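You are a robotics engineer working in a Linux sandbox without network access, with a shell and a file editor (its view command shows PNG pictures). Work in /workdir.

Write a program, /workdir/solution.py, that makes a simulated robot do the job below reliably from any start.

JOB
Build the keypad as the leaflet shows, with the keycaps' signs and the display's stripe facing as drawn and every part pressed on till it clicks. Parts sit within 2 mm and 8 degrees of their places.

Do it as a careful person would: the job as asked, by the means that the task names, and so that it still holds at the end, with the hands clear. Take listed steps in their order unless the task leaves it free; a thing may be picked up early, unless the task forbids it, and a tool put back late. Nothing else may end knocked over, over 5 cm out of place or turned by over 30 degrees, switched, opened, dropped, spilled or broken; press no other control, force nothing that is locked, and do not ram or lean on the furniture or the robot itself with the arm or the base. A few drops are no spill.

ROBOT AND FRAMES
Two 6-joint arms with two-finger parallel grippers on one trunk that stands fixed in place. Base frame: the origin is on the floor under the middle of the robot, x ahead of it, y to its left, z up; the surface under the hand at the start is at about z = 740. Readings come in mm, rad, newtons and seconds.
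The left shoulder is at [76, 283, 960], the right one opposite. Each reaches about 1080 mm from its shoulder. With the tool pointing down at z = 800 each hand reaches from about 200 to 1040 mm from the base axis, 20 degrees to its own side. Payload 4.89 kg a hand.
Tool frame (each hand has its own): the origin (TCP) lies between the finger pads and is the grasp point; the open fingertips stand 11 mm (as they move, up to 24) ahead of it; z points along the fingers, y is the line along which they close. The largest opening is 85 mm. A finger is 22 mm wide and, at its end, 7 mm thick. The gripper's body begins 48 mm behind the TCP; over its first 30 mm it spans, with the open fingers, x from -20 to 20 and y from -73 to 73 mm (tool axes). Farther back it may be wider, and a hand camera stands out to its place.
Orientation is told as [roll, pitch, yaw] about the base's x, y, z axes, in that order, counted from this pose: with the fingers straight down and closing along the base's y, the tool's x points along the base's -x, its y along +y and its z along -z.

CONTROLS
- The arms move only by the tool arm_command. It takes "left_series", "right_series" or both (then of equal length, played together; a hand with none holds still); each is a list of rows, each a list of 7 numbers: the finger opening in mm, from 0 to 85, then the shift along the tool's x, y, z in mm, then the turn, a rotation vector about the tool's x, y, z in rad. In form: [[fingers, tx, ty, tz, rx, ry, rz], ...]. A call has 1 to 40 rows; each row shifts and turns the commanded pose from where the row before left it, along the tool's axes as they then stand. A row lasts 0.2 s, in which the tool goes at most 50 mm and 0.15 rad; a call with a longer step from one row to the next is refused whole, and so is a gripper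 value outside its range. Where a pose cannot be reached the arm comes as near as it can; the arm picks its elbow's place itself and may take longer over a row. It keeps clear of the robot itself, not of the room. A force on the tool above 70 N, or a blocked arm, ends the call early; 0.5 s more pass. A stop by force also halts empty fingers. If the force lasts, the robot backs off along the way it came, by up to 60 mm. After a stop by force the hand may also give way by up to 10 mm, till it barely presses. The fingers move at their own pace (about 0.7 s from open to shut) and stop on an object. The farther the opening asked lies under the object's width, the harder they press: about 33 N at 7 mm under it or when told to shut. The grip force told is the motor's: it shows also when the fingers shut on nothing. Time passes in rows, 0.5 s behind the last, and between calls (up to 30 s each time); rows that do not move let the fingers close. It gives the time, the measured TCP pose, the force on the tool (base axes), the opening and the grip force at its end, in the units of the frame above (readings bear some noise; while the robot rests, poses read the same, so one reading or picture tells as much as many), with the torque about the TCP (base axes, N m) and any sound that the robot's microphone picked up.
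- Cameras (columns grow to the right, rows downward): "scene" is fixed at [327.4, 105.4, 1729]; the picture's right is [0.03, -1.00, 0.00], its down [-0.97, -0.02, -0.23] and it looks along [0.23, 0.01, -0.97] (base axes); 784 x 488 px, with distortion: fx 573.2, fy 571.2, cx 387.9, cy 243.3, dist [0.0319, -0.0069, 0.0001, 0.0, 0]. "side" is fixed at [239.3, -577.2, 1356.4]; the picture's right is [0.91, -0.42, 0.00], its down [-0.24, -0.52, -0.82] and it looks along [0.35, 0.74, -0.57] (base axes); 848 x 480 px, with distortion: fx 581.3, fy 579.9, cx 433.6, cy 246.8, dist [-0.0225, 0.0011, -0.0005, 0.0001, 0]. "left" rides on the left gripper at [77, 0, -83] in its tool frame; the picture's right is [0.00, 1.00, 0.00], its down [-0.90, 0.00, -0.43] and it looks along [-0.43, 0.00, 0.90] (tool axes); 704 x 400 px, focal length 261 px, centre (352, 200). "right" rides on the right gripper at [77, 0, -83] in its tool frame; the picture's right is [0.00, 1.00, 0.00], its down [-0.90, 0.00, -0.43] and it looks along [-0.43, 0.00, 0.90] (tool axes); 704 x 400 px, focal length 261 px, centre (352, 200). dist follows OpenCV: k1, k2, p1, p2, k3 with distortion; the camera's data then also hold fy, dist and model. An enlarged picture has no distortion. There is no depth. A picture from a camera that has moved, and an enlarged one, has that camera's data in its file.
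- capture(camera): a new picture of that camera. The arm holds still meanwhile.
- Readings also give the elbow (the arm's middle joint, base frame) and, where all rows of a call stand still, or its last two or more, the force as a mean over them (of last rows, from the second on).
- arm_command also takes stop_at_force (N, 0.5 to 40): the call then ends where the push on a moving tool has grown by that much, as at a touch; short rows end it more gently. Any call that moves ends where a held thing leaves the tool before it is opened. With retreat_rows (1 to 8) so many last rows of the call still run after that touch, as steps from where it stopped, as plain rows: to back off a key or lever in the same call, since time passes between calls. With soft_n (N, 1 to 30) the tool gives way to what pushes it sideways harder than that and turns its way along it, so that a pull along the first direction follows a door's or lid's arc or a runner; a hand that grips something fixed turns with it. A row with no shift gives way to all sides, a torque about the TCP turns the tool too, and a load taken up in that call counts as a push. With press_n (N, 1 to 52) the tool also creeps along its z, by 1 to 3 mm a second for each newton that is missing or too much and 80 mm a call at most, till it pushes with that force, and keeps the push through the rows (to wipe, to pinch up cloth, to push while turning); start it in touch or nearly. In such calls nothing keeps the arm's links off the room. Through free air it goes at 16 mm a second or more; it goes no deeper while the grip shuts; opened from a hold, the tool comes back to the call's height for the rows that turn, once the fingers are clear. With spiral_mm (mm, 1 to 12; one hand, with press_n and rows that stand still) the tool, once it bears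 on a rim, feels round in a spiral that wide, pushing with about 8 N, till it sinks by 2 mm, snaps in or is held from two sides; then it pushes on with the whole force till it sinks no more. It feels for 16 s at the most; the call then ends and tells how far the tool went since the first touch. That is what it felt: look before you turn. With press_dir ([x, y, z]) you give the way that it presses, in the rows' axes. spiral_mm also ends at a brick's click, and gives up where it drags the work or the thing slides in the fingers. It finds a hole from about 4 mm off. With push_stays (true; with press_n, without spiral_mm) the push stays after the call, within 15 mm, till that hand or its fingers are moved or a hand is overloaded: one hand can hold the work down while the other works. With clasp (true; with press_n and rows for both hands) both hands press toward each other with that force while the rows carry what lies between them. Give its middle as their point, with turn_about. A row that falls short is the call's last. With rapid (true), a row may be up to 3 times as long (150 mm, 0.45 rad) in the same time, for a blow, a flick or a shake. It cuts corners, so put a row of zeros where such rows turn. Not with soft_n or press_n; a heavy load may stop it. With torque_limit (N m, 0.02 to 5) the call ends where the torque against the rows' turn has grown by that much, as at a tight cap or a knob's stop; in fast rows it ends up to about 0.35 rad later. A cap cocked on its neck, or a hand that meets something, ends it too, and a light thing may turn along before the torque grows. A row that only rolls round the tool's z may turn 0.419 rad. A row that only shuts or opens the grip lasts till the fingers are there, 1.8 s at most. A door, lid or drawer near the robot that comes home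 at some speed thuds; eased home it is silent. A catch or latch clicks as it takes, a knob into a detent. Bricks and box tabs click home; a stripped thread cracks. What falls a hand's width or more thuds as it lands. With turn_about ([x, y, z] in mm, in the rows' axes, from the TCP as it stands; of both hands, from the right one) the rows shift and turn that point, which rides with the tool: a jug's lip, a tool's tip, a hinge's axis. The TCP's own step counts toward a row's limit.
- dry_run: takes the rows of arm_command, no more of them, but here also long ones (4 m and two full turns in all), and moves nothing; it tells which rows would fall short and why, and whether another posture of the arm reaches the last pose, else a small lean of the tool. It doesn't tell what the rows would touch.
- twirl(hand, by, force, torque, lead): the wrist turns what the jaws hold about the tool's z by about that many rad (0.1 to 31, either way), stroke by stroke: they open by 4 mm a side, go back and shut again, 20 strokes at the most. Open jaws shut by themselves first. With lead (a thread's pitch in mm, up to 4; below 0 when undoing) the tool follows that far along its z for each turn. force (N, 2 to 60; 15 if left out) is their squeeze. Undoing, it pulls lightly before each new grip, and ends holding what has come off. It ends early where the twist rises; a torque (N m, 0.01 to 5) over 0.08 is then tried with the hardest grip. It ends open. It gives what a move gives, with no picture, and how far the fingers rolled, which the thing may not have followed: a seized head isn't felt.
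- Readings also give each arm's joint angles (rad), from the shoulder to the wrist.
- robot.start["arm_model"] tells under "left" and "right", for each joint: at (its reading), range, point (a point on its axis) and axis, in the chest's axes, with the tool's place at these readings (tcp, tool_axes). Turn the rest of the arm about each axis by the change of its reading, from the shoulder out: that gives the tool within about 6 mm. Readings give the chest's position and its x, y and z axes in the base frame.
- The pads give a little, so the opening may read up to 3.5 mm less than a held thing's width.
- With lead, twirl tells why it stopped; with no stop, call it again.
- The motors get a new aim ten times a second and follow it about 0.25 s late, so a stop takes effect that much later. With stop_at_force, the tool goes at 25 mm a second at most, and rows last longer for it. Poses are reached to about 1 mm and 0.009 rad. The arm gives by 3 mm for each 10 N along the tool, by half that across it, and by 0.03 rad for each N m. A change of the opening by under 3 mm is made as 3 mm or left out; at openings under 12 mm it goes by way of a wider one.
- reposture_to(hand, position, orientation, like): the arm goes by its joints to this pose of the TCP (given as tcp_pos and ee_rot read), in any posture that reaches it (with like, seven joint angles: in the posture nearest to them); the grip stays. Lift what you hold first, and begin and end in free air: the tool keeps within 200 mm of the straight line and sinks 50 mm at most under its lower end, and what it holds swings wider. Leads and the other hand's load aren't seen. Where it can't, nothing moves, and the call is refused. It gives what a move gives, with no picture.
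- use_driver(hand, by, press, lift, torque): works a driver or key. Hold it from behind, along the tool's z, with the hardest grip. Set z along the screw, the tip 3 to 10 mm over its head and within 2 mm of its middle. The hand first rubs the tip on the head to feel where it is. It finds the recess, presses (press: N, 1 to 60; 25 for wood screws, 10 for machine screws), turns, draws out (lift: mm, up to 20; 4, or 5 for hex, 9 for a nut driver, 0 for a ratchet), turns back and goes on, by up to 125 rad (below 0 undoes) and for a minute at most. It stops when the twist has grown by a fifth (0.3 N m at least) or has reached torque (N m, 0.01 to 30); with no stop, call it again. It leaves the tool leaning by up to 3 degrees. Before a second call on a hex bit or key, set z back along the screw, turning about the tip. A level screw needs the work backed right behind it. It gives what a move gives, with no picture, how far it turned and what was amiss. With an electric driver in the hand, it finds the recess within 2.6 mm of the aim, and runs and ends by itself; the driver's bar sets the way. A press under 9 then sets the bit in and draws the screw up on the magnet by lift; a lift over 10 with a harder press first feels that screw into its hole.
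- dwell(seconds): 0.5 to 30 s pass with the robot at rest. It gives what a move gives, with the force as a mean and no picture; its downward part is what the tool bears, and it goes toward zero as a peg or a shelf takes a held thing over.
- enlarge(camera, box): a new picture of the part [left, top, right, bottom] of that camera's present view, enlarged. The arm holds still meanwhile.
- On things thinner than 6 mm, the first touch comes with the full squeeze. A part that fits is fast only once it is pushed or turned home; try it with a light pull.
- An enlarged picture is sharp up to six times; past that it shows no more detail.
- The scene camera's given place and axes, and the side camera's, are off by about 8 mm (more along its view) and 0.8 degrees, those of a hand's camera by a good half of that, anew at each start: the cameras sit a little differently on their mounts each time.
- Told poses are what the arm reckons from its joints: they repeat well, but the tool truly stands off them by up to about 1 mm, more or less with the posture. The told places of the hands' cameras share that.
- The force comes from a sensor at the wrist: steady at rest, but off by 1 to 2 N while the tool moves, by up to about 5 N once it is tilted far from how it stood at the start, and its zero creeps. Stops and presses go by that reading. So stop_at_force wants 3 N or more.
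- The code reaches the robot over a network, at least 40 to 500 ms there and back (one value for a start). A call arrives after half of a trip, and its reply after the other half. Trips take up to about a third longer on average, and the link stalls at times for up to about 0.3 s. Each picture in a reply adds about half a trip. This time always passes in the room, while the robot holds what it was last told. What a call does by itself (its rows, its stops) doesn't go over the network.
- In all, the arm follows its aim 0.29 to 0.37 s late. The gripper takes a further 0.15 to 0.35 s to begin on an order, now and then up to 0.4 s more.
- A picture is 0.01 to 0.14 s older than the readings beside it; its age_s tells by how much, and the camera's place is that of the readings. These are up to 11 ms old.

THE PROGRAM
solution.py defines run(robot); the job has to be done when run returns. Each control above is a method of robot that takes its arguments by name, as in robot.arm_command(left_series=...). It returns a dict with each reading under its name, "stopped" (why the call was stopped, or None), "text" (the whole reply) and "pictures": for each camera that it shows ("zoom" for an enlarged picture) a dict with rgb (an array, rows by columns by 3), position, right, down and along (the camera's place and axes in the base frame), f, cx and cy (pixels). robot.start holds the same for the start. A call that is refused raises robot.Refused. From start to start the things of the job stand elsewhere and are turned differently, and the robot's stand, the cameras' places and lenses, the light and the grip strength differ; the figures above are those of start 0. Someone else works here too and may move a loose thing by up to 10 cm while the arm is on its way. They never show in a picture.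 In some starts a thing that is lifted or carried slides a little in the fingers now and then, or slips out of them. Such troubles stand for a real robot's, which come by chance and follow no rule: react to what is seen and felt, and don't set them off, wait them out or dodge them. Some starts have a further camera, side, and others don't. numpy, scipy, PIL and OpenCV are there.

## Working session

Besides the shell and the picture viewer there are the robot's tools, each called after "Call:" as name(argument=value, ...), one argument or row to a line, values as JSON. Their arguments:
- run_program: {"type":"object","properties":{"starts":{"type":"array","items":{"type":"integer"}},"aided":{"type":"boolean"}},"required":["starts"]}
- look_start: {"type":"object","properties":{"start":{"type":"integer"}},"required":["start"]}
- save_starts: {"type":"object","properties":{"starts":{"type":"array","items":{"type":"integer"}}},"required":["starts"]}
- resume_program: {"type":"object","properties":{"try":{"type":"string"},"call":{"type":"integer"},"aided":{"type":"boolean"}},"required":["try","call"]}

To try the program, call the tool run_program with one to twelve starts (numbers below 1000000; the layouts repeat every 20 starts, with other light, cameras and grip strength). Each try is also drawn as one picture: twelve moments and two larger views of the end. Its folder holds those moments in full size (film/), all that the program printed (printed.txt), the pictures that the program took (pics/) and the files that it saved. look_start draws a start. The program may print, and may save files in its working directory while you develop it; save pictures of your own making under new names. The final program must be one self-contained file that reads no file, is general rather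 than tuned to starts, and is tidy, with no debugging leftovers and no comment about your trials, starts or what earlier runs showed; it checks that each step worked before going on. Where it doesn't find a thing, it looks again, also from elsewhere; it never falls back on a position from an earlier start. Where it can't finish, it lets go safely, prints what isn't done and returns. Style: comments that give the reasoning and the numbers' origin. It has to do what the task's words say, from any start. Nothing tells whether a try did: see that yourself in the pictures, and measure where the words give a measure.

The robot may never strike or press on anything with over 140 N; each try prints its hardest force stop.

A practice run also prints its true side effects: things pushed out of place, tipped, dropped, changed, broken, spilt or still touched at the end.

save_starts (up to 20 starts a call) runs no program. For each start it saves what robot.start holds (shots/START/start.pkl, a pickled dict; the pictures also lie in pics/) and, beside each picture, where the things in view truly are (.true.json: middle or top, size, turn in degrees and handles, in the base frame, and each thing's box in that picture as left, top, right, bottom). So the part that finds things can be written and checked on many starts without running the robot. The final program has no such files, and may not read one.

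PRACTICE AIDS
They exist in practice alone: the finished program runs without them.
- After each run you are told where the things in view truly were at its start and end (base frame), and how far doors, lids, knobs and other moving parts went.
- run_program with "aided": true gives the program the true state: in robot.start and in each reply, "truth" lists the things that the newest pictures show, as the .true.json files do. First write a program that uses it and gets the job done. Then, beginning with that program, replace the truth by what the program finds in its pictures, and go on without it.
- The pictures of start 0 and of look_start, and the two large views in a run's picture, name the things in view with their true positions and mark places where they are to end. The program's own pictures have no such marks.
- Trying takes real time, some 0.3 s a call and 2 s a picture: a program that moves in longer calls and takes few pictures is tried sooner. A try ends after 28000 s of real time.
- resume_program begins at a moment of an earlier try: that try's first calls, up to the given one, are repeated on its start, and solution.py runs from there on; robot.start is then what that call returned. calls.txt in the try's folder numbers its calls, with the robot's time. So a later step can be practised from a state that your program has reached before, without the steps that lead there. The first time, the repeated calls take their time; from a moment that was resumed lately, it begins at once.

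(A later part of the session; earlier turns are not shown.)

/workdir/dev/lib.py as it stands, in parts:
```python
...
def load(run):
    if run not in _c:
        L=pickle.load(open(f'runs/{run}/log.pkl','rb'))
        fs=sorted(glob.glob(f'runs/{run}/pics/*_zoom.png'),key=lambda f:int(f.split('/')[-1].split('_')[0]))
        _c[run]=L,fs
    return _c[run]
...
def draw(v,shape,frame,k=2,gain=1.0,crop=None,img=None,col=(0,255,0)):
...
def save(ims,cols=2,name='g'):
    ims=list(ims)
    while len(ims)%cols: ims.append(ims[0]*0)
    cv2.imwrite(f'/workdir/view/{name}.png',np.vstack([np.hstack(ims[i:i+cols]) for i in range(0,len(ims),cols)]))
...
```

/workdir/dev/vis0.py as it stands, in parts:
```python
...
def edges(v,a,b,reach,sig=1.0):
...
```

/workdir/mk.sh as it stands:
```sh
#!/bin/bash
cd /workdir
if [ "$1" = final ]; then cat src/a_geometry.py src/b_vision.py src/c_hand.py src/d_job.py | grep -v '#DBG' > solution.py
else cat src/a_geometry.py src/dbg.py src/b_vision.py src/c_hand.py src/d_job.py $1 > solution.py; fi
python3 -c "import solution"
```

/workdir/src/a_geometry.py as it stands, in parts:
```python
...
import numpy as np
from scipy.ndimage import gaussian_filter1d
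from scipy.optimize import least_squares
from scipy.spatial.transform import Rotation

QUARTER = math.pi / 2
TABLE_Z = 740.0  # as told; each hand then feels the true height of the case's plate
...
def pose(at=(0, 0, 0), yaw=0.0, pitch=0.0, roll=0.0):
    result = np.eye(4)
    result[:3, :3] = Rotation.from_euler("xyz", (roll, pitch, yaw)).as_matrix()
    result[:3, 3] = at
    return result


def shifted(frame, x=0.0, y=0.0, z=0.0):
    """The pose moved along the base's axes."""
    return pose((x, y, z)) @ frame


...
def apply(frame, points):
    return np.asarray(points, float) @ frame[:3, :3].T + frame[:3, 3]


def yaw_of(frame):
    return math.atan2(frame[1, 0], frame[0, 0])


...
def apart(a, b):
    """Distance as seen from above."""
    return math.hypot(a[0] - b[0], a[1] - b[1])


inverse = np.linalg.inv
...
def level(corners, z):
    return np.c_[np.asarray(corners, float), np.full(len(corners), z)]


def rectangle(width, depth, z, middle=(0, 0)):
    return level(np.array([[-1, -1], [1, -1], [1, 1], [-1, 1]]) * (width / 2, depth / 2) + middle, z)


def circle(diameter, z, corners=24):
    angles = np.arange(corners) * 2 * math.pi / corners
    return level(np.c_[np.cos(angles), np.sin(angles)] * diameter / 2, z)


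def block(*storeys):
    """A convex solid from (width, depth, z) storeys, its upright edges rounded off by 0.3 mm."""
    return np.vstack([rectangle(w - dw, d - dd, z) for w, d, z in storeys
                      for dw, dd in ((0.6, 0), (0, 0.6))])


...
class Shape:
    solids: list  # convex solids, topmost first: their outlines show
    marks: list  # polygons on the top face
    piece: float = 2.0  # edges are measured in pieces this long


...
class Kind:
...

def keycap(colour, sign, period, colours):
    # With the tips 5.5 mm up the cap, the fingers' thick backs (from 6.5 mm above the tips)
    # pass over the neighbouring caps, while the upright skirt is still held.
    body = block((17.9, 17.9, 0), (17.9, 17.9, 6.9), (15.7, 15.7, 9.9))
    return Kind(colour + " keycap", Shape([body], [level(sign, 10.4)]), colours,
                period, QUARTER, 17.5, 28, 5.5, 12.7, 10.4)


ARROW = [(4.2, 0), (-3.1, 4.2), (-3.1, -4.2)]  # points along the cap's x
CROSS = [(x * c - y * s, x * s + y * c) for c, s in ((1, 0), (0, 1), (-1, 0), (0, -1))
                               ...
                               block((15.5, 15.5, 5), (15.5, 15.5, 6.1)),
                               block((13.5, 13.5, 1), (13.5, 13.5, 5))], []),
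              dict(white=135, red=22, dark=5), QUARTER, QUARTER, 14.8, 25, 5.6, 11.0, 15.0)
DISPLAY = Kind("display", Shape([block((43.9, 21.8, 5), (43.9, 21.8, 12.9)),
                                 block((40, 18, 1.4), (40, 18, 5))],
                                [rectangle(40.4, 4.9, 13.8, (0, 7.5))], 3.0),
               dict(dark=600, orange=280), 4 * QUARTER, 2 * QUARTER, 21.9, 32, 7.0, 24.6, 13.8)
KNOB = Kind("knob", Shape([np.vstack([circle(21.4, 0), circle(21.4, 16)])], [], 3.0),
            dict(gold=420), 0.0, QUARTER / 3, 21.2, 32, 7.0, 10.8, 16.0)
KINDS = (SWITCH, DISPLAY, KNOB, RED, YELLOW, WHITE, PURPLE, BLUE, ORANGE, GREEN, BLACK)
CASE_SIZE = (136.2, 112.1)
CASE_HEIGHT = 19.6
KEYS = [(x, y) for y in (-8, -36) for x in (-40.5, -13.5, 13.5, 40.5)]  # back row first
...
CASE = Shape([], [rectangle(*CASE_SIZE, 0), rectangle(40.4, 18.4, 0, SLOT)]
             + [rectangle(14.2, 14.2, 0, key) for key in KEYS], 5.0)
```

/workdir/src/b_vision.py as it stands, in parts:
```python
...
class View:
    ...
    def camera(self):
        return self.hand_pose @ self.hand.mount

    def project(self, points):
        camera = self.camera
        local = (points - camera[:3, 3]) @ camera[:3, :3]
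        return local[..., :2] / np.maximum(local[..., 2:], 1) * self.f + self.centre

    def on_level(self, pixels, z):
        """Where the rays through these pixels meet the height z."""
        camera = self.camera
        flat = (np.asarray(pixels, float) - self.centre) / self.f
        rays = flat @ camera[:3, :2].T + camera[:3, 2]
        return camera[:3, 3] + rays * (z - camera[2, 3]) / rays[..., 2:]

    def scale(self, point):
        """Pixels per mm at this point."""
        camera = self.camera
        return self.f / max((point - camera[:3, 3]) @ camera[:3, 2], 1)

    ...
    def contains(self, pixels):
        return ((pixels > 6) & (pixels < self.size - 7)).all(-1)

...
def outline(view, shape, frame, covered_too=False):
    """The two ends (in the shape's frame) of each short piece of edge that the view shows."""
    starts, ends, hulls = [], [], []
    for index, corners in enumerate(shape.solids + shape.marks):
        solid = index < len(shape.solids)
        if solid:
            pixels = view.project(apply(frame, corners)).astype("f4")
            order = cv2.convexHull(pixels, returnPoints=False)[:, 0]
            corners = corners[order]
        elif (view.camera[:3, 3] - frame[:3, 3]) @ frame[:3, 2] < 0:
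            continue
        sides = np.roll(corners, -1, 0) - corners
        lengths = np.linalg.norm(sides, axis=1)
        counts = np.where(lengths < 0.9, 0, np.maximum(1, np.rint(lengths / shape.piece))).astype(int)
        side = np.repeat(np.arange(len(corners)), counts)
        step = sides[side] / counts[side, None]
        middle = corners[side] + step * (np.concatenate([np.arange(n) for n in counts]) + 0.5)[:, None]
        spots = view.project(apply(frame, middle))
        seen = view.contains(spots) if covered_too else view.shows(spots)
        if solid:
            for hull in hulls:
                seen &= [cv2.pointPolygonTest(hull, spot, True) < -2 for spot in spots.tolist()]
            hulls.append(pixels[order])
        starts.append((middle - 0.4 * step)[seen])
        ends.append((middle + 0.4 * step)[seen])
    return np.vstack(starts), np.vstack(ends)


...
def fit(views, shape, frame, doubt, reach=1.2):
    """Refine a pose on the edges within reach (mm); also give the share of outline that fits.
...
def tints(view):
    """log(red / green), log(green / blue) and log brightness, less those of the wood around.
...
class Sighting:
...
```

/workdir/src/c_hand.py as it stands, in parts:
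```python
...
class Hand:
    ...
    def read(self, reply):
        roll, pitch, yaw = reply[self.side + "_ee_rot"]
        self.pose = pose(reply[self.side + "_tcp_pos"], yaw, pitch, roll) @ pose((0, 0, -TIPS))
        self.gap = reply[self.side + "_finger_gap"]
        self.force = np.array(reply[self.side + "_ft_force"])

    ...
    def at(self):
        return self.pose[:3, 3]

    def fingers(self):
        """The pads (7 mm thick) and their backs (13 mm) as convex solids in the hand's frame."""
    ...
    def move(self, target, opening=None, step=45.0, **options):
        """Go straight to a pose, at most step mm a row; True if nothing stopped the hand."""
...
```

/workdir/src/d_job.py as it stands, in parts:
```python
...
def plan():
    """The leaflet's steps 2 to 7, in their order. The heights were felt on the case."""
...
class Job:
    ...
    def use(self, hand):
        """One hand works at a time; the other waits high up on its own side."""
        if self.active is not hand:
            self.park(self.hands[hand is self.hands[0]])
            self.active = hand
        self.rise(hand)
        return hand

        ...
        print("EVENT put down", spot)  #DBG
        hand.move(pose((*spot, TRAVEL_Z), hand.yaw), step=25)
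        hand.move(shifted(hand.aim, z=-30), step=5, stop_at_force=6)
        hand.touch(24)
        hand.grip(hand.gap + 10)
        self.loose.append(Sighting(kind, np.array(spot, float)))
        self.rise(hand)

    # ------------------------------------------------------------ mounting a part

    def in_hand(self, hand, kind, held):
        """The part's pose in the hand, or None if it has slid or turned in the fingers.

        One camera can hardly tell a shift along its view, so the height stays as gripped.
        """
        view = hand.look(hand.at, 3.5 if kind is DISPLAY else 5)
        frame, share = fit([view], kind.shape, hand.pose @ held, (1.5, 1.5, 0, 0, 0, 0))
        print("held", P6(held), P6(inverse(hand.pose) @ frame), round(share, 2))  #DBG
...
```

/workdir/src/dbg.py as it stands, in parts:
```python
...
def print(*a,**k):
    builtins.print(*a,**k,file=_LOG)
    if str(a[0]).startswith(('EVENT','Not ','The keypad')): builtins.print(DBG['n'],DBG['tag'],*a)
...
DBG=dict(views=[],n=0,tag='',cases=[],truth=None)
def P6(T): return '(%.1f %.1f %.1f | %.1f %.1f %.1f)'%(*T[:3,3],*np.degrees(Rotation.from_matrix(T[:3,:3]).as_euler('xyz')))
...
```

View /workdir/view/g1.png

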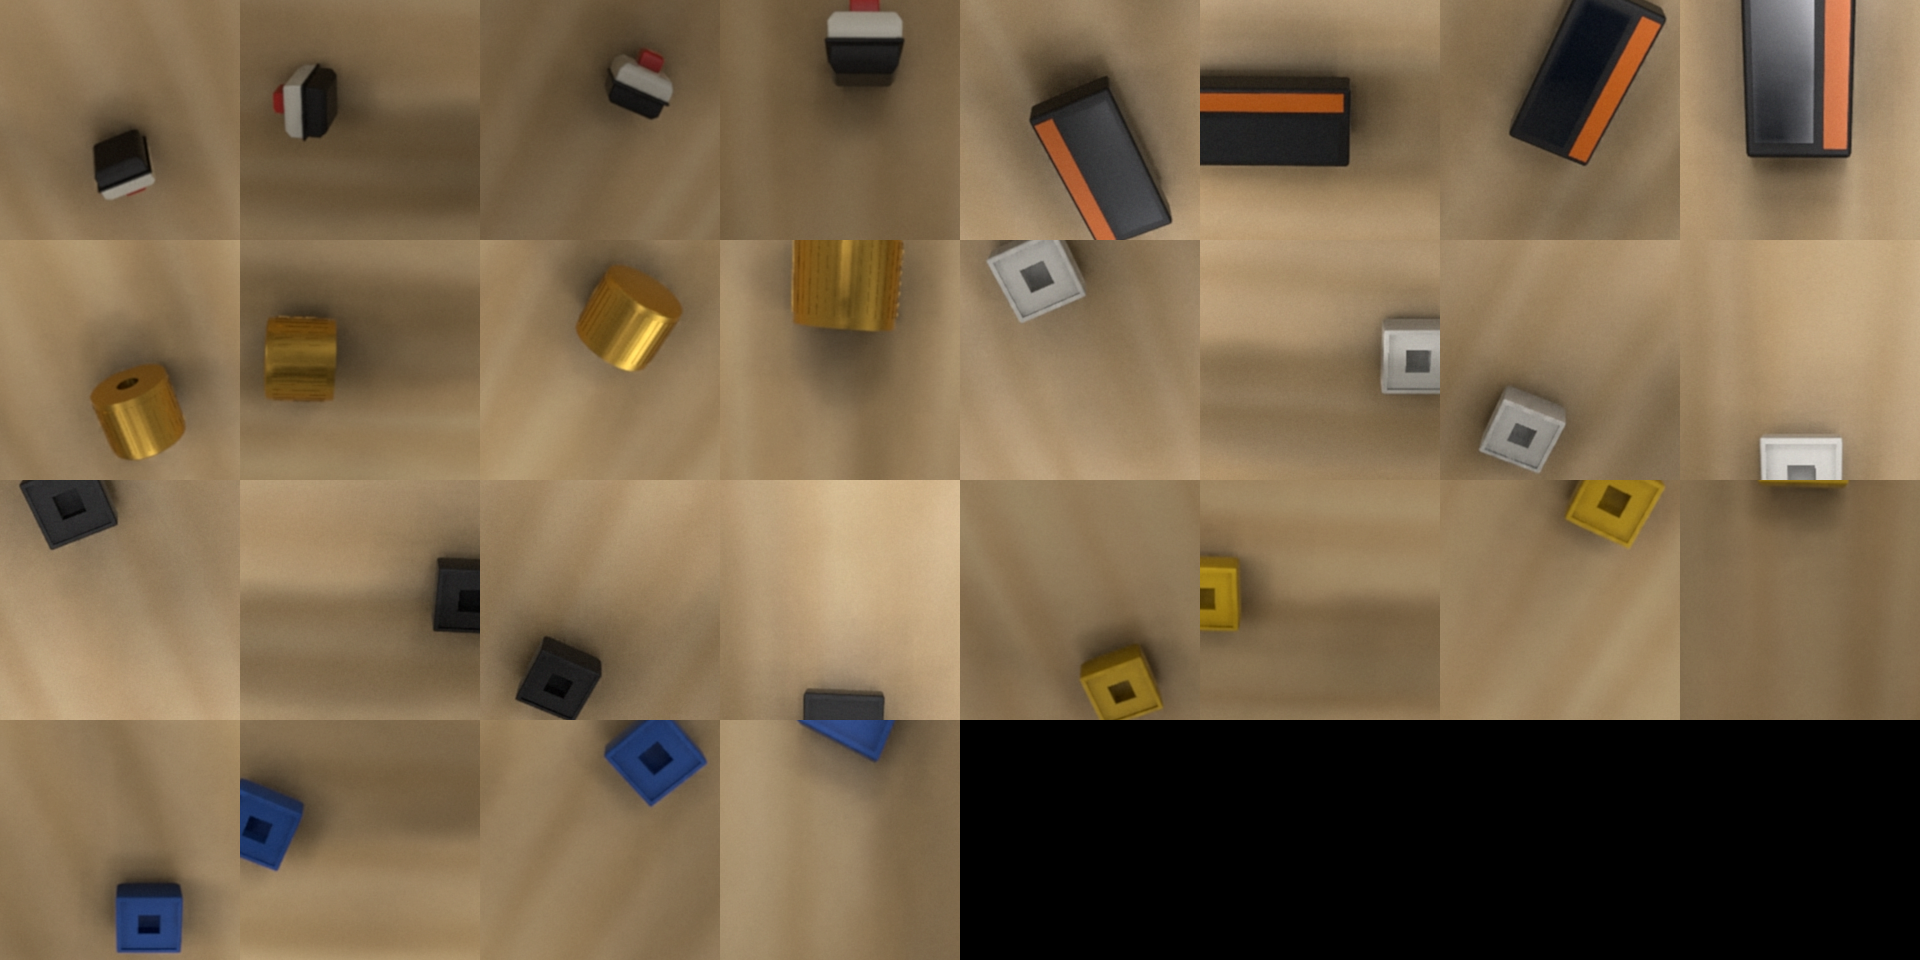

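View /workdir/view/g2.png

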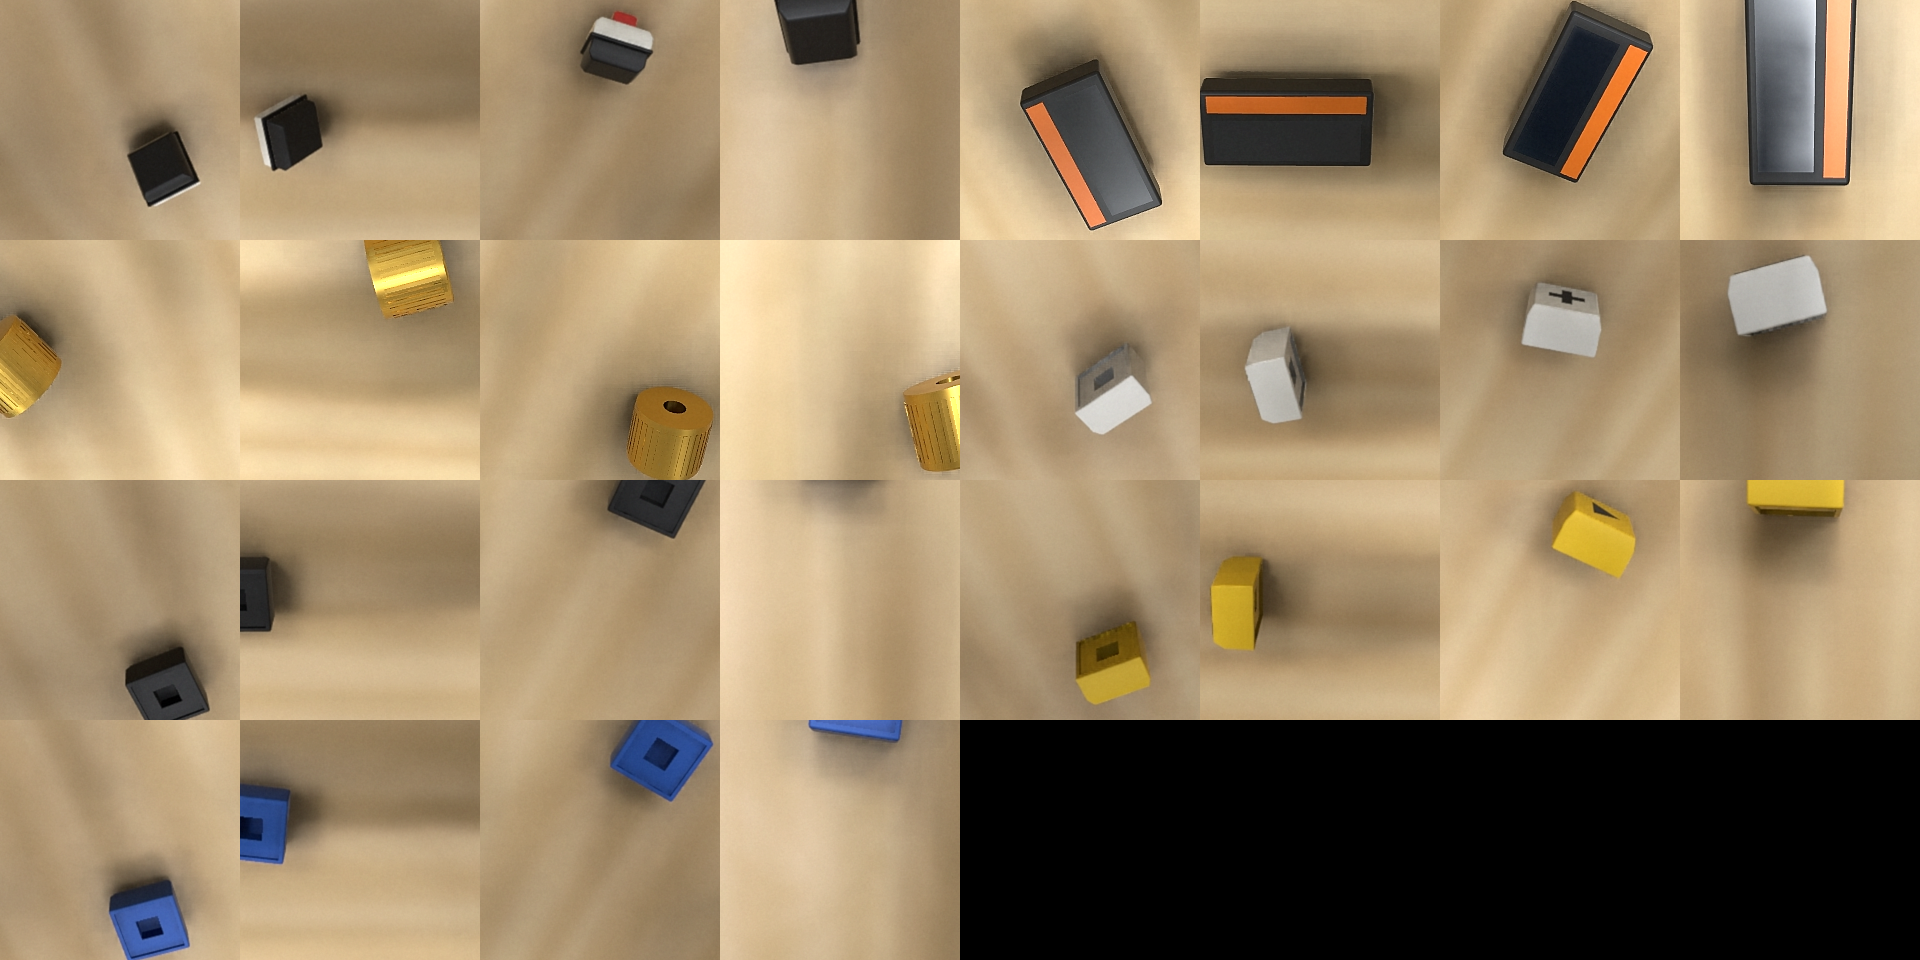

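```bash
cd /workdir && cat > src/x_lean.py <<'EOF'

def run(robot):
    job = Job(robot)
    hand = job.hands[1]
    job.use(hand)
    for spot,yaw in (((430,-250),-90),((430,-250),90),((620,-330),-90)):
        out=[]
        for lean in (-40,-33,65,72,78):
            y=math.radians(yaw)
            hand.move(pose((*spot,TABLE_Z+80),y),opening=18)
            hand.move(pose((*spot,TABLE_Z+80),y,math.radians(lean)))
            hand.move(shifted(hand.aim,z=-78),step=2,stop_at_force=5)
            low=apply(hand.pose,np.vstack(hand.fingers()))[:,2].min()-TABLE_Z
            out.append((lean,round(hand.at[2]-TABLE_Z,1),round(low,1)))
            hand.move(shifted(hand.aim,z=70))
        print('EVENT',spot,yaw,out)
EOF
./mk.sh src/x_lean.py
```

```text
(no output)
```

Call:
run_program(
  starts=[1],
)

```text
start 1: the program ran to its end; ended at 218 s after 61 calls; force stops 0; side effects: none; picture: runs/021_start1/film.png
truly, at the start (base frame, mm): keypad case middle [543.0, 113.0, 756.0], turned -88.0 degrees; key switch middle [596.0, 391.0, 748.0], turned -116.0 degrees; key switch middle [436.0, 10.0, 748.0], turned -151.0 degrees; key switch middle [451.0, 248.0, 748.0], turned 124.0 degrees; key switch middle [634.0, 5.0, 748.0], turned 78.0 degrees; key switch middle [393.0, 185.0, 748.0], turned -141.0 degrees; key switch middle [594.0, 219.0, 748.0], turned 56.0 degrees; key switch middle [544.0, -60.0, 748.0], turned 162.0 degrees; key switch middle [649.0, -77.0, 748.0], turned 20.0 degrees; red keycap middle [661.0, -129.0, 745.0], turned -121.0 degrees; yellow keycap middle [740.0, -116.0, 745.0], turned -31.0 degrees; white keycap middle [676.0, 282.0, 745.0], turned -15.0 degrees; purple keycap middle [687.0, 98.0, 745.0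], turned 126.0 degrees; blue keycap middle [375.0, -65.0, 745.0], turned 125.0 degrees; orange keycap middle [336.0, 56.0, 745.0], turned 133.0 degrees; green keycap middle [569.0, 2.0, 745.0], turned 176.0 degrees
truly, at the end (base frame, mm): keypad case middle [543.0, 113.0, 756.0], turned -88.0 degrees; key switch middle [596.0, 391.0, 748.0], turned -116.0 degrees; key switch middle [436.0, 10.0, 748.0], turned -151.0 degrees; key switch middle [451.0, 248.0, 748.0], turned 124.0 degrees; key switch middle [634.0, 5.0, 748.0], turned 78.0 degrees; key switch middle [393.0, 185.0, 748.0], turned -141.0 degrees; key switch middle [594.0, 219.0, 748.0], turned 56.0 degrees; key switch middle [544.0, -60.0, 748.0], turned 162.0 degrees; key switch middle [649.0, -77.0, 748.0], turned 20.0 degrees; red keycap middle [661.0, -129.0, 745.0], turned -121.0 degrees; yellow keycap middle [740.0, -116.0, 745.0], turned -31.0 degrees; white keycap middle [676.0, 282.0, 745.0], turned -15.0 degrees; purple keycap middle [687.0, 98.0, 745.0], turned 126.0 degrees; blue keycap middle [375.0, -65.0, 745.0], turned 125.0 degrees; orange keycap middle [336.0, 56.0, 745.0], turned 133.0 degrees; green keycap middle [569.0, 2.0, 745.0], turned 176.0 degrees
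21  EVENT (430, -250) -90 [(-40, np.float64(7.0), np.float64(-0.1)), (-33, np.float64(5.8), np.float64(-0.3)), (65, np.float64(9.8), np.float64(-0.1)), (72, np.float64(16.9), np.float64(6.4)), (78, np.float64(29.4), np.float64(18.7))]
41  EVENT (430, -250) 90 [(-40, np.float64(7.0), np.float64(-0.1)), (-33, np.float64(6.2), np.float64(0.1)), (65, np.float64(9.9), np.float64(-0.1)), (72, np.float64(16.2), np.float64(5.7)), (78, np.float64(29.2), np.float64(18.4))]
61  EVENT (620, -330) -90 [(-40, np.float64(6.9), np.float64(-0.3)), (-33, np.float64(5.9), np.float64(-0.1)), (65, np.float64(9.9), np.float64(-0.1)), (72, np.float64(16.6), np.float64(6.1)), (78, np.float64(29.3), np.float64(18.5))]
```

```bash
cd /workdir && cp -r src src_v2 && python3 - <<'EOF'
import re
p='src/a_geometry.py'; s=open(p).read()
s=s.replace('''from scipy.ndimage import gaussian_filter1d
from scipy.optimize import least_squares
''','''from scipy.ndimage import gaussian_filter1d, map_coordinates
from scipy.optimize import least_squares
from scipy.spatial import ConvexHull
''')
s=s.replace('''    marks: list  # polygons on the top face
    piece: float = 2.0  # edges are measured in pieces this long
''','''    marks: list  # level polygons, anticlockwise as seen from where they show
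    paints: tuple = ()  # of the solids, then of the marks
    piece: float = 2.0  # edges are measured in pieces this long
''')
s=s.replace('''def keycap(colour, sign, period, colours):''','''def keycap(colour, sign, ink, period, colours):''')
s=s.replace('''    return Kind(colour + " keycap", Shape([body], [level(sign, 10.4)]), colours,
                period, QUARTER, 17.5, 28, 5.5, 12.7, 10.4)''','''    shape = Shape([body], [level(sign, 10.4), rectangle(6.4, 6.4, 0.8)[::-1]], (colour, ink, colour))
    return Kind(colour + " keycap", shape, colours, period, QUARTER, 17.5, 28, 5.5, 12.7, 10.4)''')
s=s.replace('ARROW = [(4.2, 0), (-3.1, 4.2), (-3.1, -4.2)]','ARROW = [(4.2, 0), (-3.1, 4.2), (-3.1, -4.2)]')
for c,ink in dict(red='white',yellow='black',white='black',purple='white',blue='white',orange='black',green='white',black='white').items():
    s,n=re.subn(r'(keycap\("%s", .*?), ((?:\d \* )?QUARTER, dict)'%c, r'\1, "%s", \2'%ink, s); assert n==1
s=s.replace('''                               block((13.5, 13.5, 1), (13.5, 13.5, 5))], []),''','''                               block((11.5, 11.5, 0), (13.5, 13.5, 1.5), (13.5, 13.5, 5))],
                              [], ("red", "white", "black", "black")),''')
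s=s.replace('''[rectangle(40.4, 4.9, 13.8, (0, 7.5))], 3.0),''','''[rectangle(40.4, 4.9, 13.8, (0, 7.5))], ("black", "black", "orange"), 3.0),''')
s=s.replace('''block((40, 18, 1.4), (40, 18, 5))]''','''block((38, 16, 0), (40, 18, 1.4), (40, 18, 5))]''')
s=s.replace('''KNOB = Kind("knob", Shape([np.vstack([circle(21.4, 0), circle(21.4, 16)])], [], 3.0),''','''KNOB = Kind("knob", Shape([np.vstack([circle(21.4, 0), circle(21.4, 16)])], [circle(6.4, 0, 10)[::-1]],
                          ("brass", "brass"), 3.0),''')
s=s.replace("for key in KEYS], 5.0)","for key in KEYS], piece=5.0)")
open(p,'w').write(s)
p='src/b_vision.py'; s=open(p).read()
s=s.replace('''    starts, ends, hulls = [], [], []
    for index, corners in enumerate(shape.solids + shape.marks):
''','''    starts, ends, hulls = [], [], []
    eye = apply(inverse(frame), view.camera[:3, 3])
    for index, corners in enumerate(shape.solids[::1 if eye[2] > 0 else -1] + shape.marks):
''')
s=s.replace('''        elif (view.camera[:3, 3] - frame[:3, 3]) @ frame[:3, 2] < 0:
            continue
''','''        elif facing(corners) * (eye - corners[0])[2] < 0.2 * np.linalg.norm(eye):
            continue
''')
open(p,'w').write(s)
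p='src/a_geometry.py'; s=open(p).read()
s=s.replace('''def block(*storeys):''','''def facing(polygon):
    """1 if a level polygon runs anticlockwise as seen from above, else -1."""
    return np.sign(cv2.contourArea(polygon[:, :2].astype("f4"), True))


def block(*storeys):''')
open(p,'w').write(s)
EOF
cat > src/b2_stray.py <<'EOF'


# ---------------------------------------------------------------- a part that lies anyhow

# Tint (as from tints) and its spread. White differs from the plate by little, so the greys are
# shifted by what the plate shows in the same picture.
PAINTS = dict(wood=((0, 0, -0.1), (0.04, 0.06, 0.35)),
              plate=((-0.17, -0.30, -0.1), (0.025, 0.03, 0.25)),
              wall=((-0.06, -0.13, -0.3), (0.05, 0.07, 0.25)),
              hole=((-0.35, -0.1, -1.1), (0.22, 0.17, 0.6)),
              steel=((-0.15, -0.27, -0.2), (0.04, 0.05, 0.5)),
              white=((-0.11, -0.21, 0), (0.04, 0.05, 0.5)),
              black=((-0.13, -0.22, -1.3), (0.12, 0.17, 0.4)),
              red=((0.95, -0.15, -0.7), (0.25, 0.15, 0.5)),
              orange=((0.49, 0.65, -0.5), (0.1, 0.25, 0.5)),
              yellow=((0.07, 1.0, -0.3), (0.1, 0.3, 0.5)),
              brass=((0.1, 0.8, -0.3), (0.17, 0.35, 0.6)),
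              green=((-0.85, 0.38, -0.7), (0.2, 0.15, 0.5)),
              blue=((-0.6, -0.85, -0.6), (0.15, 0.15, 0.5)),
              purple=((0.25, -0.92, -0.8), (0.12, 0.17, 0.5)))
GREYS = ("plate", "wall", "steel", "white", "black")


def depth_outside(solid, points):
    """How far the points lie outside a convex solid (a little less by its corners)."""
    planes = np.unique(ConvexHull(solid).equations.round(4), axis=0)
    return (points @ planes[:, :3].T + planes[:, 3]).max(-1)


class Skin:
    """Points strewn evenly over a part's surface, with their normals and paints."""

    def __init__(self, kind, count=500):
        shape, hulls = kind.shape, [ConvexHull(solid) for solid in kind.shape.solids]
        self.area = sum(hull.area for hull in hulls) / count  # mm^2 a point
        points, normals, paints = [], [], []
        for hull, paint in zip(hulls, shape.paints):
            a, b, c = hull.points[hull.simplices].transpose(1, 0, 2)
            areas = np.linalg.norm(np.cross(b - a, c - a), axis=1).cumsum() / 2
            marks = np.arange(0.5, areas[-1] / self.area)
            face = np.searchsorted(areas, marks * self.area)
            far = np.sqrt(marks * 0.7549 % 1)[:, None]  # these two steps fill a square evenly
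            strewn = a[face] + far * ((b - a)[face] + (marks * 0.5698 % 1)[:, None] * (c - b)[face])
            bare = np.all([depth_outside(other.points, strewn) > 0.05 for other in hulls if other is not hull]
                          + [marks > 0], 0)
            points.append(strewn[bare])
            normals.append(hull.equations[face[bare], :3])
            paints += [paint] * bare.sum()
        self.points, self.normals = np.vstack(points), np.vstack(normals)
        for mark, paint in zip(shape.marks, shape.paints[len(hulls):]):
            for n in np.flatnonzero(self.normals[:, 2] * facing(mark) > 0.99):
                if cv2.pointPolygonTest(mark[:, :2].astype("f4"), self.points[n, :2].tolist(), False) > 0:
                    paints[n] = paint
        self.palette, self.paints = np.unique(paints, return_inverse=True)


class Surroundings:
    """What is known to stand on the table: convex solids, each with the paints that it may show."""

    def __init__(self, things, table):
        self.things, self.table = sorted(things, key=lambda thing: thing[1][:, 2].max()), table
        self.corner = self.field = None

    def map_round(self, middle):
        """Tabulate, on a 1 mm grid round a point, the distance to the nearest thing (up to 6 mm)."""
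        size = np.array([200, 200, 70])
        self.corner = np.r_[middle[:2] - 100, self.table - 10]
        self.field = np.tile(np.minimum(np.arange(size[2], dtype="f4") - 10, 6), (*size[:2], 1))
        for _, solid in self.things:
            low, high = np.clip((solid.min(0) - 6, solid.max(0) + 7) - self.corner, 0, size).astype(int)
            box = tuple(map(slice, low, high))
            if np.ptp(solid[:, 2]) > 0.1 and (high > low).all():
                grid = np.mgrid[box].transpose(1, 2, 3, 0) + self.corner
                self.field[box] = np.minimum(self.field[box], depth_outside(solid, grid))

    def room(self, points):
        return map_coordinates(self.field, np.moveaxis(points - self.corner, -1, 0), order=1, mode="nearest")

    def evidence(self, view, palette):
        """For each paint and pixel: 1 if it shows that paint rather than what ought to be there,
        -1 for the reverse, 0 if there's no telling. Also the height of what ought to be there."""
        things = [(("wood",), level([(0, 0)], self.table))] + self.things
        index = np.zeros(view.hidden.shape, "u1")
        for n, (_, solid) in enumerate(self.things, 1):
            cv2.fillConvexPoly(index, cv2.convexHull(np.clip(view.project(solid), -9000, 9000).astype("i4")), n)
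        tint = tints(view)
        ought = {paint: np.array([paint in paints for paints, _ in things])[index] for paint in PAINTS}
        plate = ought["plate"] & (view.hidden == 0)
        cast = (np.median(tint[plate], 0) - PAINTS["plate"][0]) * (1, 1, 0) if plate.sum() > 2000 else 0

        def density(paint):
            usual, spread = PAINTS[paint]
            off = (((tint - usual - cast * (paint in GREYS)) / spread) ** 2).sum(2)
            return (1 + off / 6) ** -4.5 / np.prod(spread)  # Student's t: shade and glare give long tails

        # Outlines are known to about a millimetre, so either side's paint will do near them.
        brush = np.ones((2 * round(0.5 * view.scale(view.on_level(view.size / 2, self.table))) + 3,) * 2)
        known = np.max([density(paint) * cv2.dilate(where.astype("u1"), brush)
                        for paint, where in ought.items() if where.any()], 0)
        gains = np.array([(seen - known) / (seen + known + 3) for seen in map(density, palette)])
        return (gains * (view.hidden == 0)).astype("f4"), np.array([solid[:, 2].max() for _, solid in things])[index]


def likeness(skin, sights, frames):
    """For each pose, how many mm^2 in the pictures speak for the part lying there, less those against."""
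    turned = frames[:, :3, :3].transpose(0, 2, 1).astype("f4")
    points = skin.points.astype("f4") @ turned + frames[:, None, :3, 3].astype("f4")
    total = np.zeros(len(frames))
    for view, gains, heights in sights:
        toward = (turned @ (view.camera[:3, 3] - frames[:, :3, 3])[..., None])[..., 0]
        shown = toward / np.linalg.norm(toward, axis=1, keepdims=True) @ skin.normals.T
        which, point = np.nonzero(shown > 0.1)
        at = points[which, point]
        x, y = np.clip(view.project(at) + 0.5, 0, view.size - 1).astype(int).T
        gain = gains[skin.paints[point], y, x]
        gain[(gain < 0) & (at[:, 2] < heights[y, x])] *= 0.2  # there the part may be hidden
        total += np.bincount(which, gain * shown[which, point], len(frames))
    return total * skin.area / len(sights)


def find_pose(kind, views, around, near):
    """The pose of a part that lies within 15 mm of a point, any way up, and how well it fits (0 to 1).

    Thousands of random poses are scored by colour. The best are jostled, ever more gently,
    and the last few are laid on the edges.
    """
    skin, dice = Skin(kind), np.random.default_rng(0)
    sights = [(view, *around.evidence(view, skin.palette)) for view in views]
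    middle = pose((0, 0, kind.height / 2))

    def score(frames):
        sunk = -around.room(skin.points[::6] @ frames[:, :3, :3].transpose(0, 2, 1) + frames[:, None, :3, 3])
        return likeness(skin, sights, frames) - 6 * skin.area * np.clip((sunk - 1) / 8, 0, 0.5).sum(1)

    def jostled(frames, shift, turn):
        steps = np.tile(np.eye(4), (len(frames), 1, 1))
        steps[:, :3, :3] = Rotation.from_rotvec(dice.normal(0, turn, (len(frames), 3))).as_matrix()
        steps[:, :3, 3] = dice.normal(0, shift, (len(frames), 3))
        return frames @ middle @ steps @ inverse(middle)

    frames = jostled(np.tile(pose(near) @ inverse(middle), (4000, 1, 1)), 9, 3)
    scores = score(frames)
    for kept, shift in ((300, 3), (150, 2), (100, 1.5), (60, 1.2), (40, 1), (30, 0.8), (20, 0.6), (12, 0.5), (6, 0.3)):
        frames = frames[np.argsort(-scores)[:kept]]
        tries = jostled(np.repeat(frames, 1800 // kept, 0), shift, shift / 7).reshape(kept, -1, 4, 4)
        tries[:, 0] = frames
        scores = score(tries.reshape(-1, 4, 4)).reshape(kept, -1)
        frames, scores = tries[np.arange(kept), scores.argmax(1)], scores.max(1)
    results = []
    for frame in frames:
        for roll in (0, math.pi):  # only its bore tells a knob's underside from its top
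            laid, share = fit(views, kind.shape, frame @ middle @ pose(roll=roll) @ inverse(middle),
                              (1.5, 1.5, 1.5, 0.15, 0.15, 0.15), 1.6)
            length = sum(len(outline(view, kind.shape, laid)[0]) for view in views) * kind.shape.piece / len(views)
            colour = score(laid[None])[0] / (skin.area * len(skin.points) / 4)  # a quarter of a surface shows
            results.append((colour + (share - 0.4) * length / 100, colour, share, laid))
            print("   pose", P6(laid @ middle), np.array(results[-1][:3]))  #DBG
    _, colour, share, frame = max(results, key=lambda result: result[0])
    return frame, colour, share
EOF
cat > mk.sh <<'EOF'
#!/bin/bash
cd /workdir
if [ "$1" = final ]; then cat src/a_geometry.py src/b_vision.py src/b2_stray.py src/c_hand.py src/d_job.py | grep -v '#DBG' > solution.py
else cat src/a_geometry.py src/dbg.py src/b_vision.py src/b2_stray.py src/c_hand.py src/d_job.py $1 > solution.py; fi
python3 -c "import solution"
EOF
python3 - <<'EOF'
p='/workdir/src/d_job.py'; s=open(p).read()
s=s.replace('''    # ------------------------------------------------------------ mounting a part
''','''    # ------------------------------------------------------------ getting a dropped part back

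    def surroundings(self, loose):
        """The case as built so far, and these loose parts."""
        top = rectangle(*CASE_SIZE, 0)
        things = [(("wall",), np.vstack([top - (0, 0, 0.1), top - (0, 0, CASE_HEIGHT)])), (("plate",), top)]
        things += [(("hole",), hole + (0, 0, 0.01)) for hole in CASE.marks[1:]]
        things += [(("steel",), np.vstack([circle(width, 0, 8), circle(width, height, 8)]) + (*shaft, 0))
                   for shaft in SHAFTS for width, height in ((13, 2), (6.5, 13))]
        for step in self.done:
            shape = step.kind.shape
            for paint, corners in zip(shape.paints, shape.solids + shape.marks):
                things.append(((paint,), np.maximum(apply(step.seat, corners), (-math.inf, -math.inf, 0))))
        things = [(paints, apply(self.case, corners)) for paints, corners in things]
        table = self.case[2, 3] - CASE_HEIGHT
        for other in loose:
            drum = np.vstack([circle(2 * other.kind.radius + 4, z, 8) for z in (0, other.kind.height)])
            things.append((("wood", *other.kind.shape.paints), drum + (*other.at, table)))
        return Surroundings(things, table)

    # ------------------------------------------------------------ mounting a part
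''')
open(p,'w').write(s)
EOF
./mk.sh
cat > dev/t15.py <<'EOF'
exec(open('/workdir/dev/lib.py').read())
import time, solution
K={k.name:k for k in KINDS}
def mkjob(c):
    j=Job.__new__(Job); j.case=c['case']; j.done=plan()[:c['done']]; j.leaflet=c['leaflet']
    j.loose=[Sighting(K[n],a) for n,a in c['loose']]; return j
def tilt(f): return math.degrees(math.acos(np.clip(f[2,2],-1,1)))
if __name__=='__main__':
  solution.print=print if '-v' in sys.argv else lambda *a:0
  ims=[]
  for a in sys.argv[1:]:
    if a=='-v': continue
    run,k=(a.split(':')+['0'])[:2]; c=load(run)[0]['cases'][int(k)]; j=mkjob(c); kind=K[c['kind']]
    V=[view(run,i) for i in c['views']]
    t0=time.time(); S=j.surroundings([l for l in j.loose if apart(l.at,c['near'])>25])
    # coarse place from evidence
    sk=Skin(kind); g=np.mgrid[-70:71:2,-70:71:2,6:50:3].reshape(3,-1).T+np.r_[c['near'][:2],S.table]
    acc=0; ev=[]
    for v in V:
        gain=S.evidence(v,sk.palette)[0].max(0); ev.append(gain); b=cv2.GaussianBlur(gain,(0,0),4*v.scale(g.mean(0)))
        px=v.project(g); x,y=np.clip(px,0,v.size-1).astype(int).T; acc=acc+b[y,x]*v.contains(px)
    near=g[acc.argmax()]+np.random.normal(0,4,3)
    S.map_round(near); t1=time.time()
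    f,col,share=find_pose(kind,V,S,near)
    mid=apply(f,(0,0,kind.height/2))
    tr=min(c['truth'] or [dict(centre=[0,0,0],name='',tilt=0,yaw=0)],key=lambda t:np.linalg.norm(mid-t['centre']))
    print(a,kind.name,mid.round(1),'tilt %.0f yaw %.0f'%(tilt(f),math.degrees(yaw_of(f))),'col %.2f share %.2f'%(col,share),'| truth',tr['name'],tr['centre'],tr['tilt'],tr['yaw'],'t %.1f %.1f'%(t1-t0,time.time()-t1))
    for v in V: ims.append(draw(v,kind.shape,f,k=3.5*2/v.scale(mid)*0.7,gain=1.3,crop=(240,240)))
    if '-v' in sys.argv:
      for v,e in zip(V,ev):
        v.rgb=np.dstack([(e*127+128).astype('u1')]*3); ims.append(draw(v,None,f,k=3.5*2/v.scale(mid)*0.7,crop=(240,240)))
  save(ims,8)
EOF
python3 dev/t15.py -v 018_start{2,5,7,13}
```

```text
   pose (575.4 176.5 769.2 | 131.9 -0.7 -163.6) [1.22 0.81 0.85]
   pose (574.9 175.3 768.2 | -51.3 -0.2 -163.5) [0.93 0.76 0.59]
   pose (575.4 176.5 769.2 | 131.9 -0.7 -163.6) [1.22 0.81 0.85]
   pose (575.8 175.4 769.2 | -47.1 1.2 -163.1) [0.93 0.78 0.57]
   pose (575.4 176.5 769.2 | -179.0 -48.1 105.6) [1.21 0.81 0.85]
   pose (575.8 175.4 769.2 | -2.5 -47.1 108.5) [0.95 0.77 0.6 ]
   pose (575.4 176.5 769.2 | -131.9 0.7 16.4) [1.22 0.81 0.85]
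   pose (575.5 175.4 768.5 | 50.1 4.4 18.2) [0.97 0.78 0.61]
   pose (575.4 176.5 769.2 | 131.9 -0.7 -163.6) [1.22 0.81 0.85]
   pose (575.3 175.4 768.5 | -49.4 -3.8 -162.6) [0.96 0.78 0.61]
   pose (575.4 176.5 769.2 | -131.9 0.7 16.4) [1.22 0.81 0.85]
   pose (575.5 175.4 768.5 | 50.1 4.4 18.3) [0.96 0.77 0.6 ]
018_start2 orange keycap [575.4 176.5 769.2] tilt 132 yaw 16 col 0.81 share 0.85 | truth orange keycap [575.0, 176.0, 769.0] 131 -73.0 t 0.9 2.7
   pose (562.6 43.8 767.6 | 0.2 0.6 167.9) [1.2  0.75 0.84]
   pose (563.4 43.5 764.6 | 174.2 21.8 164.5) [-0.11 -0.3   0.57]
   pose (562.6 43.8 767.6 | 0.3 0.7 167.9) [1.21 0.75 0.85]
   pose (562.7 44.4 764.9 | 171.2 -9.5 166.5) [-0.17 -0.34  0.57]
   pose (562.6 43.7 767.5 | -0.6 0.3 77.9) [1.21 0.72 0.87]
   pose (562.1 44.1 764.3 | -165.2 -0.7 77.4) [-0.17 -0.32  0.55]
   pose (562.6 43.8 767.5 | -0.3 -0.6 -12.1) [1.22 0.73 0.87]
   pose (562.7 44.5 764.8 | -168.0 9.2 -13.8) [-0.18 -0.35  0.56]
   pose (562.6 43.8 767.6 | -0.1 -0.6 -12.1) [1.18 0.72 0.84]
   pose (562.2 44.2 764.9 | -168.4 14.1 -10.3) [-0.29 -0.35  0.47]
   pose (562.6 43.8 767.5 | -0.3 -0.6 -12.1) [1.22 0.73 0.87]
   pose (562.7 44.4 764.9 | -169.5 9.9 -13.7) [-0.19 -0.36  0.56]
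018_start5 switch [562.6  43.8 767.5] tilt 1 yaw -12 col 0.73 share 0.87 | truth key switch [562.0, 44.0, 768.0] 0 -12.0 t 0.7 1.9
   pose (330.8 196.0 781.0 | 1.7 25.2 -6.1) [1.06 0.64 0.79]
   pose (329.7 195.9 779.2 | -178.0 26.2 -5.3) [0.54 0.48 0.46]
   pose (330.8 196.0 781.0 | 1.7 25.2 -6.1) [1.06 0.64 0.79]
   pose (329.7 195.9 779.3 | -175.7 27.5 -4.7) [0.55 0.48 0.47]
   pose (330.8 196.0 780.9 | 1.6 25.2 -6.1) [1.06 0.64 0.79]
   pose (329.7 195.9 779.2 | -178.2 26.2 -5.4) [0.54 0.48 0.46]
   pose (330.8 196.0 781.0 | 25.2 -1.5 83.2) [1.06 0.65 0.79]
   pose (329.7 195.9 779.2 | -153.8 -1.2 83.7) [0.55 0.48 0.46]
   pose (330.8 196.0 781.0 | -25.2 1.5 -96.8) [1.06 0.65 0.79]
   pose (329.7 195.9 779.2 | 153.6 1.9 -96.4) [0.55 0.48 0.46]
   pose (330.8 196.0 781.0 | 1.7 25.2 -6.1) [1.06 0.64 0.79]
   pose (329.7 195.8 779.5 | -174.8 29.3 -3.8) [0.51 0.47 0.44]
018_start7 black keycap [330.8 196.  781. ] tilt 25 yaw 83 col 0.65 share 0.79 | truth green keycap [323.0, 211.0, 771.0] 0 168.0 t 0.8 2.7
   pose (568.8 78.3 769.8 | 129.3 -6.8 123.6) [1.3  0.75 0.89]
   pose (567.9 78.5 768.5 | -53.6 -2.1 120.9) [0.73 0.66 0.46]
   pose (568.8 78.3 769.8 | 129.0 -6.9 123.7) [1.3  0.75 0.89]
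   pose (567.9 78.5 768.6 | -53.1 -2.3 121.0) [0.77 0.66 0.49]
   pose (568.8 78.3 769.8 | 129.3 -6.8 123.6) [1.3  0.75 0.89]
   pose (569.0 78.8 769.2 | -31.8 5.0 115.6) [0.57 0.57 0.4 ]
   pose (568.8 78.3 769.8 | 129.5 -6.9 123.7) [1.29 0.75 0.89]
   pose (568.9 78.8 769.3 | -31.8 4.3 115.7) [0.61 0.58 0.42]
   pose (568.8 78.3 769.8 | 129.2 -6.8 123.6) [1.29 0.75 0.89]
   pose (567.8 78.5 768.6 | -53.3 -2.5 121.5) [0.78 0.65 0.51]
   pose (568.8 78.3 769.8 | 129.5 -6.9 123.7) [1.29 0.75 0.89]
   pose (568.9 78.7 769.4 | -31.6 3.3 116.6) [0.62 0.58 0.43]
018_start13 white keycap [568.8  78.3 769.8] tilt 129 yaw 124 col 0.75 share 0.89 | truth white keycap [569.0, 79.0, 770.0] 129 123.0 t 0.8 2.7
```

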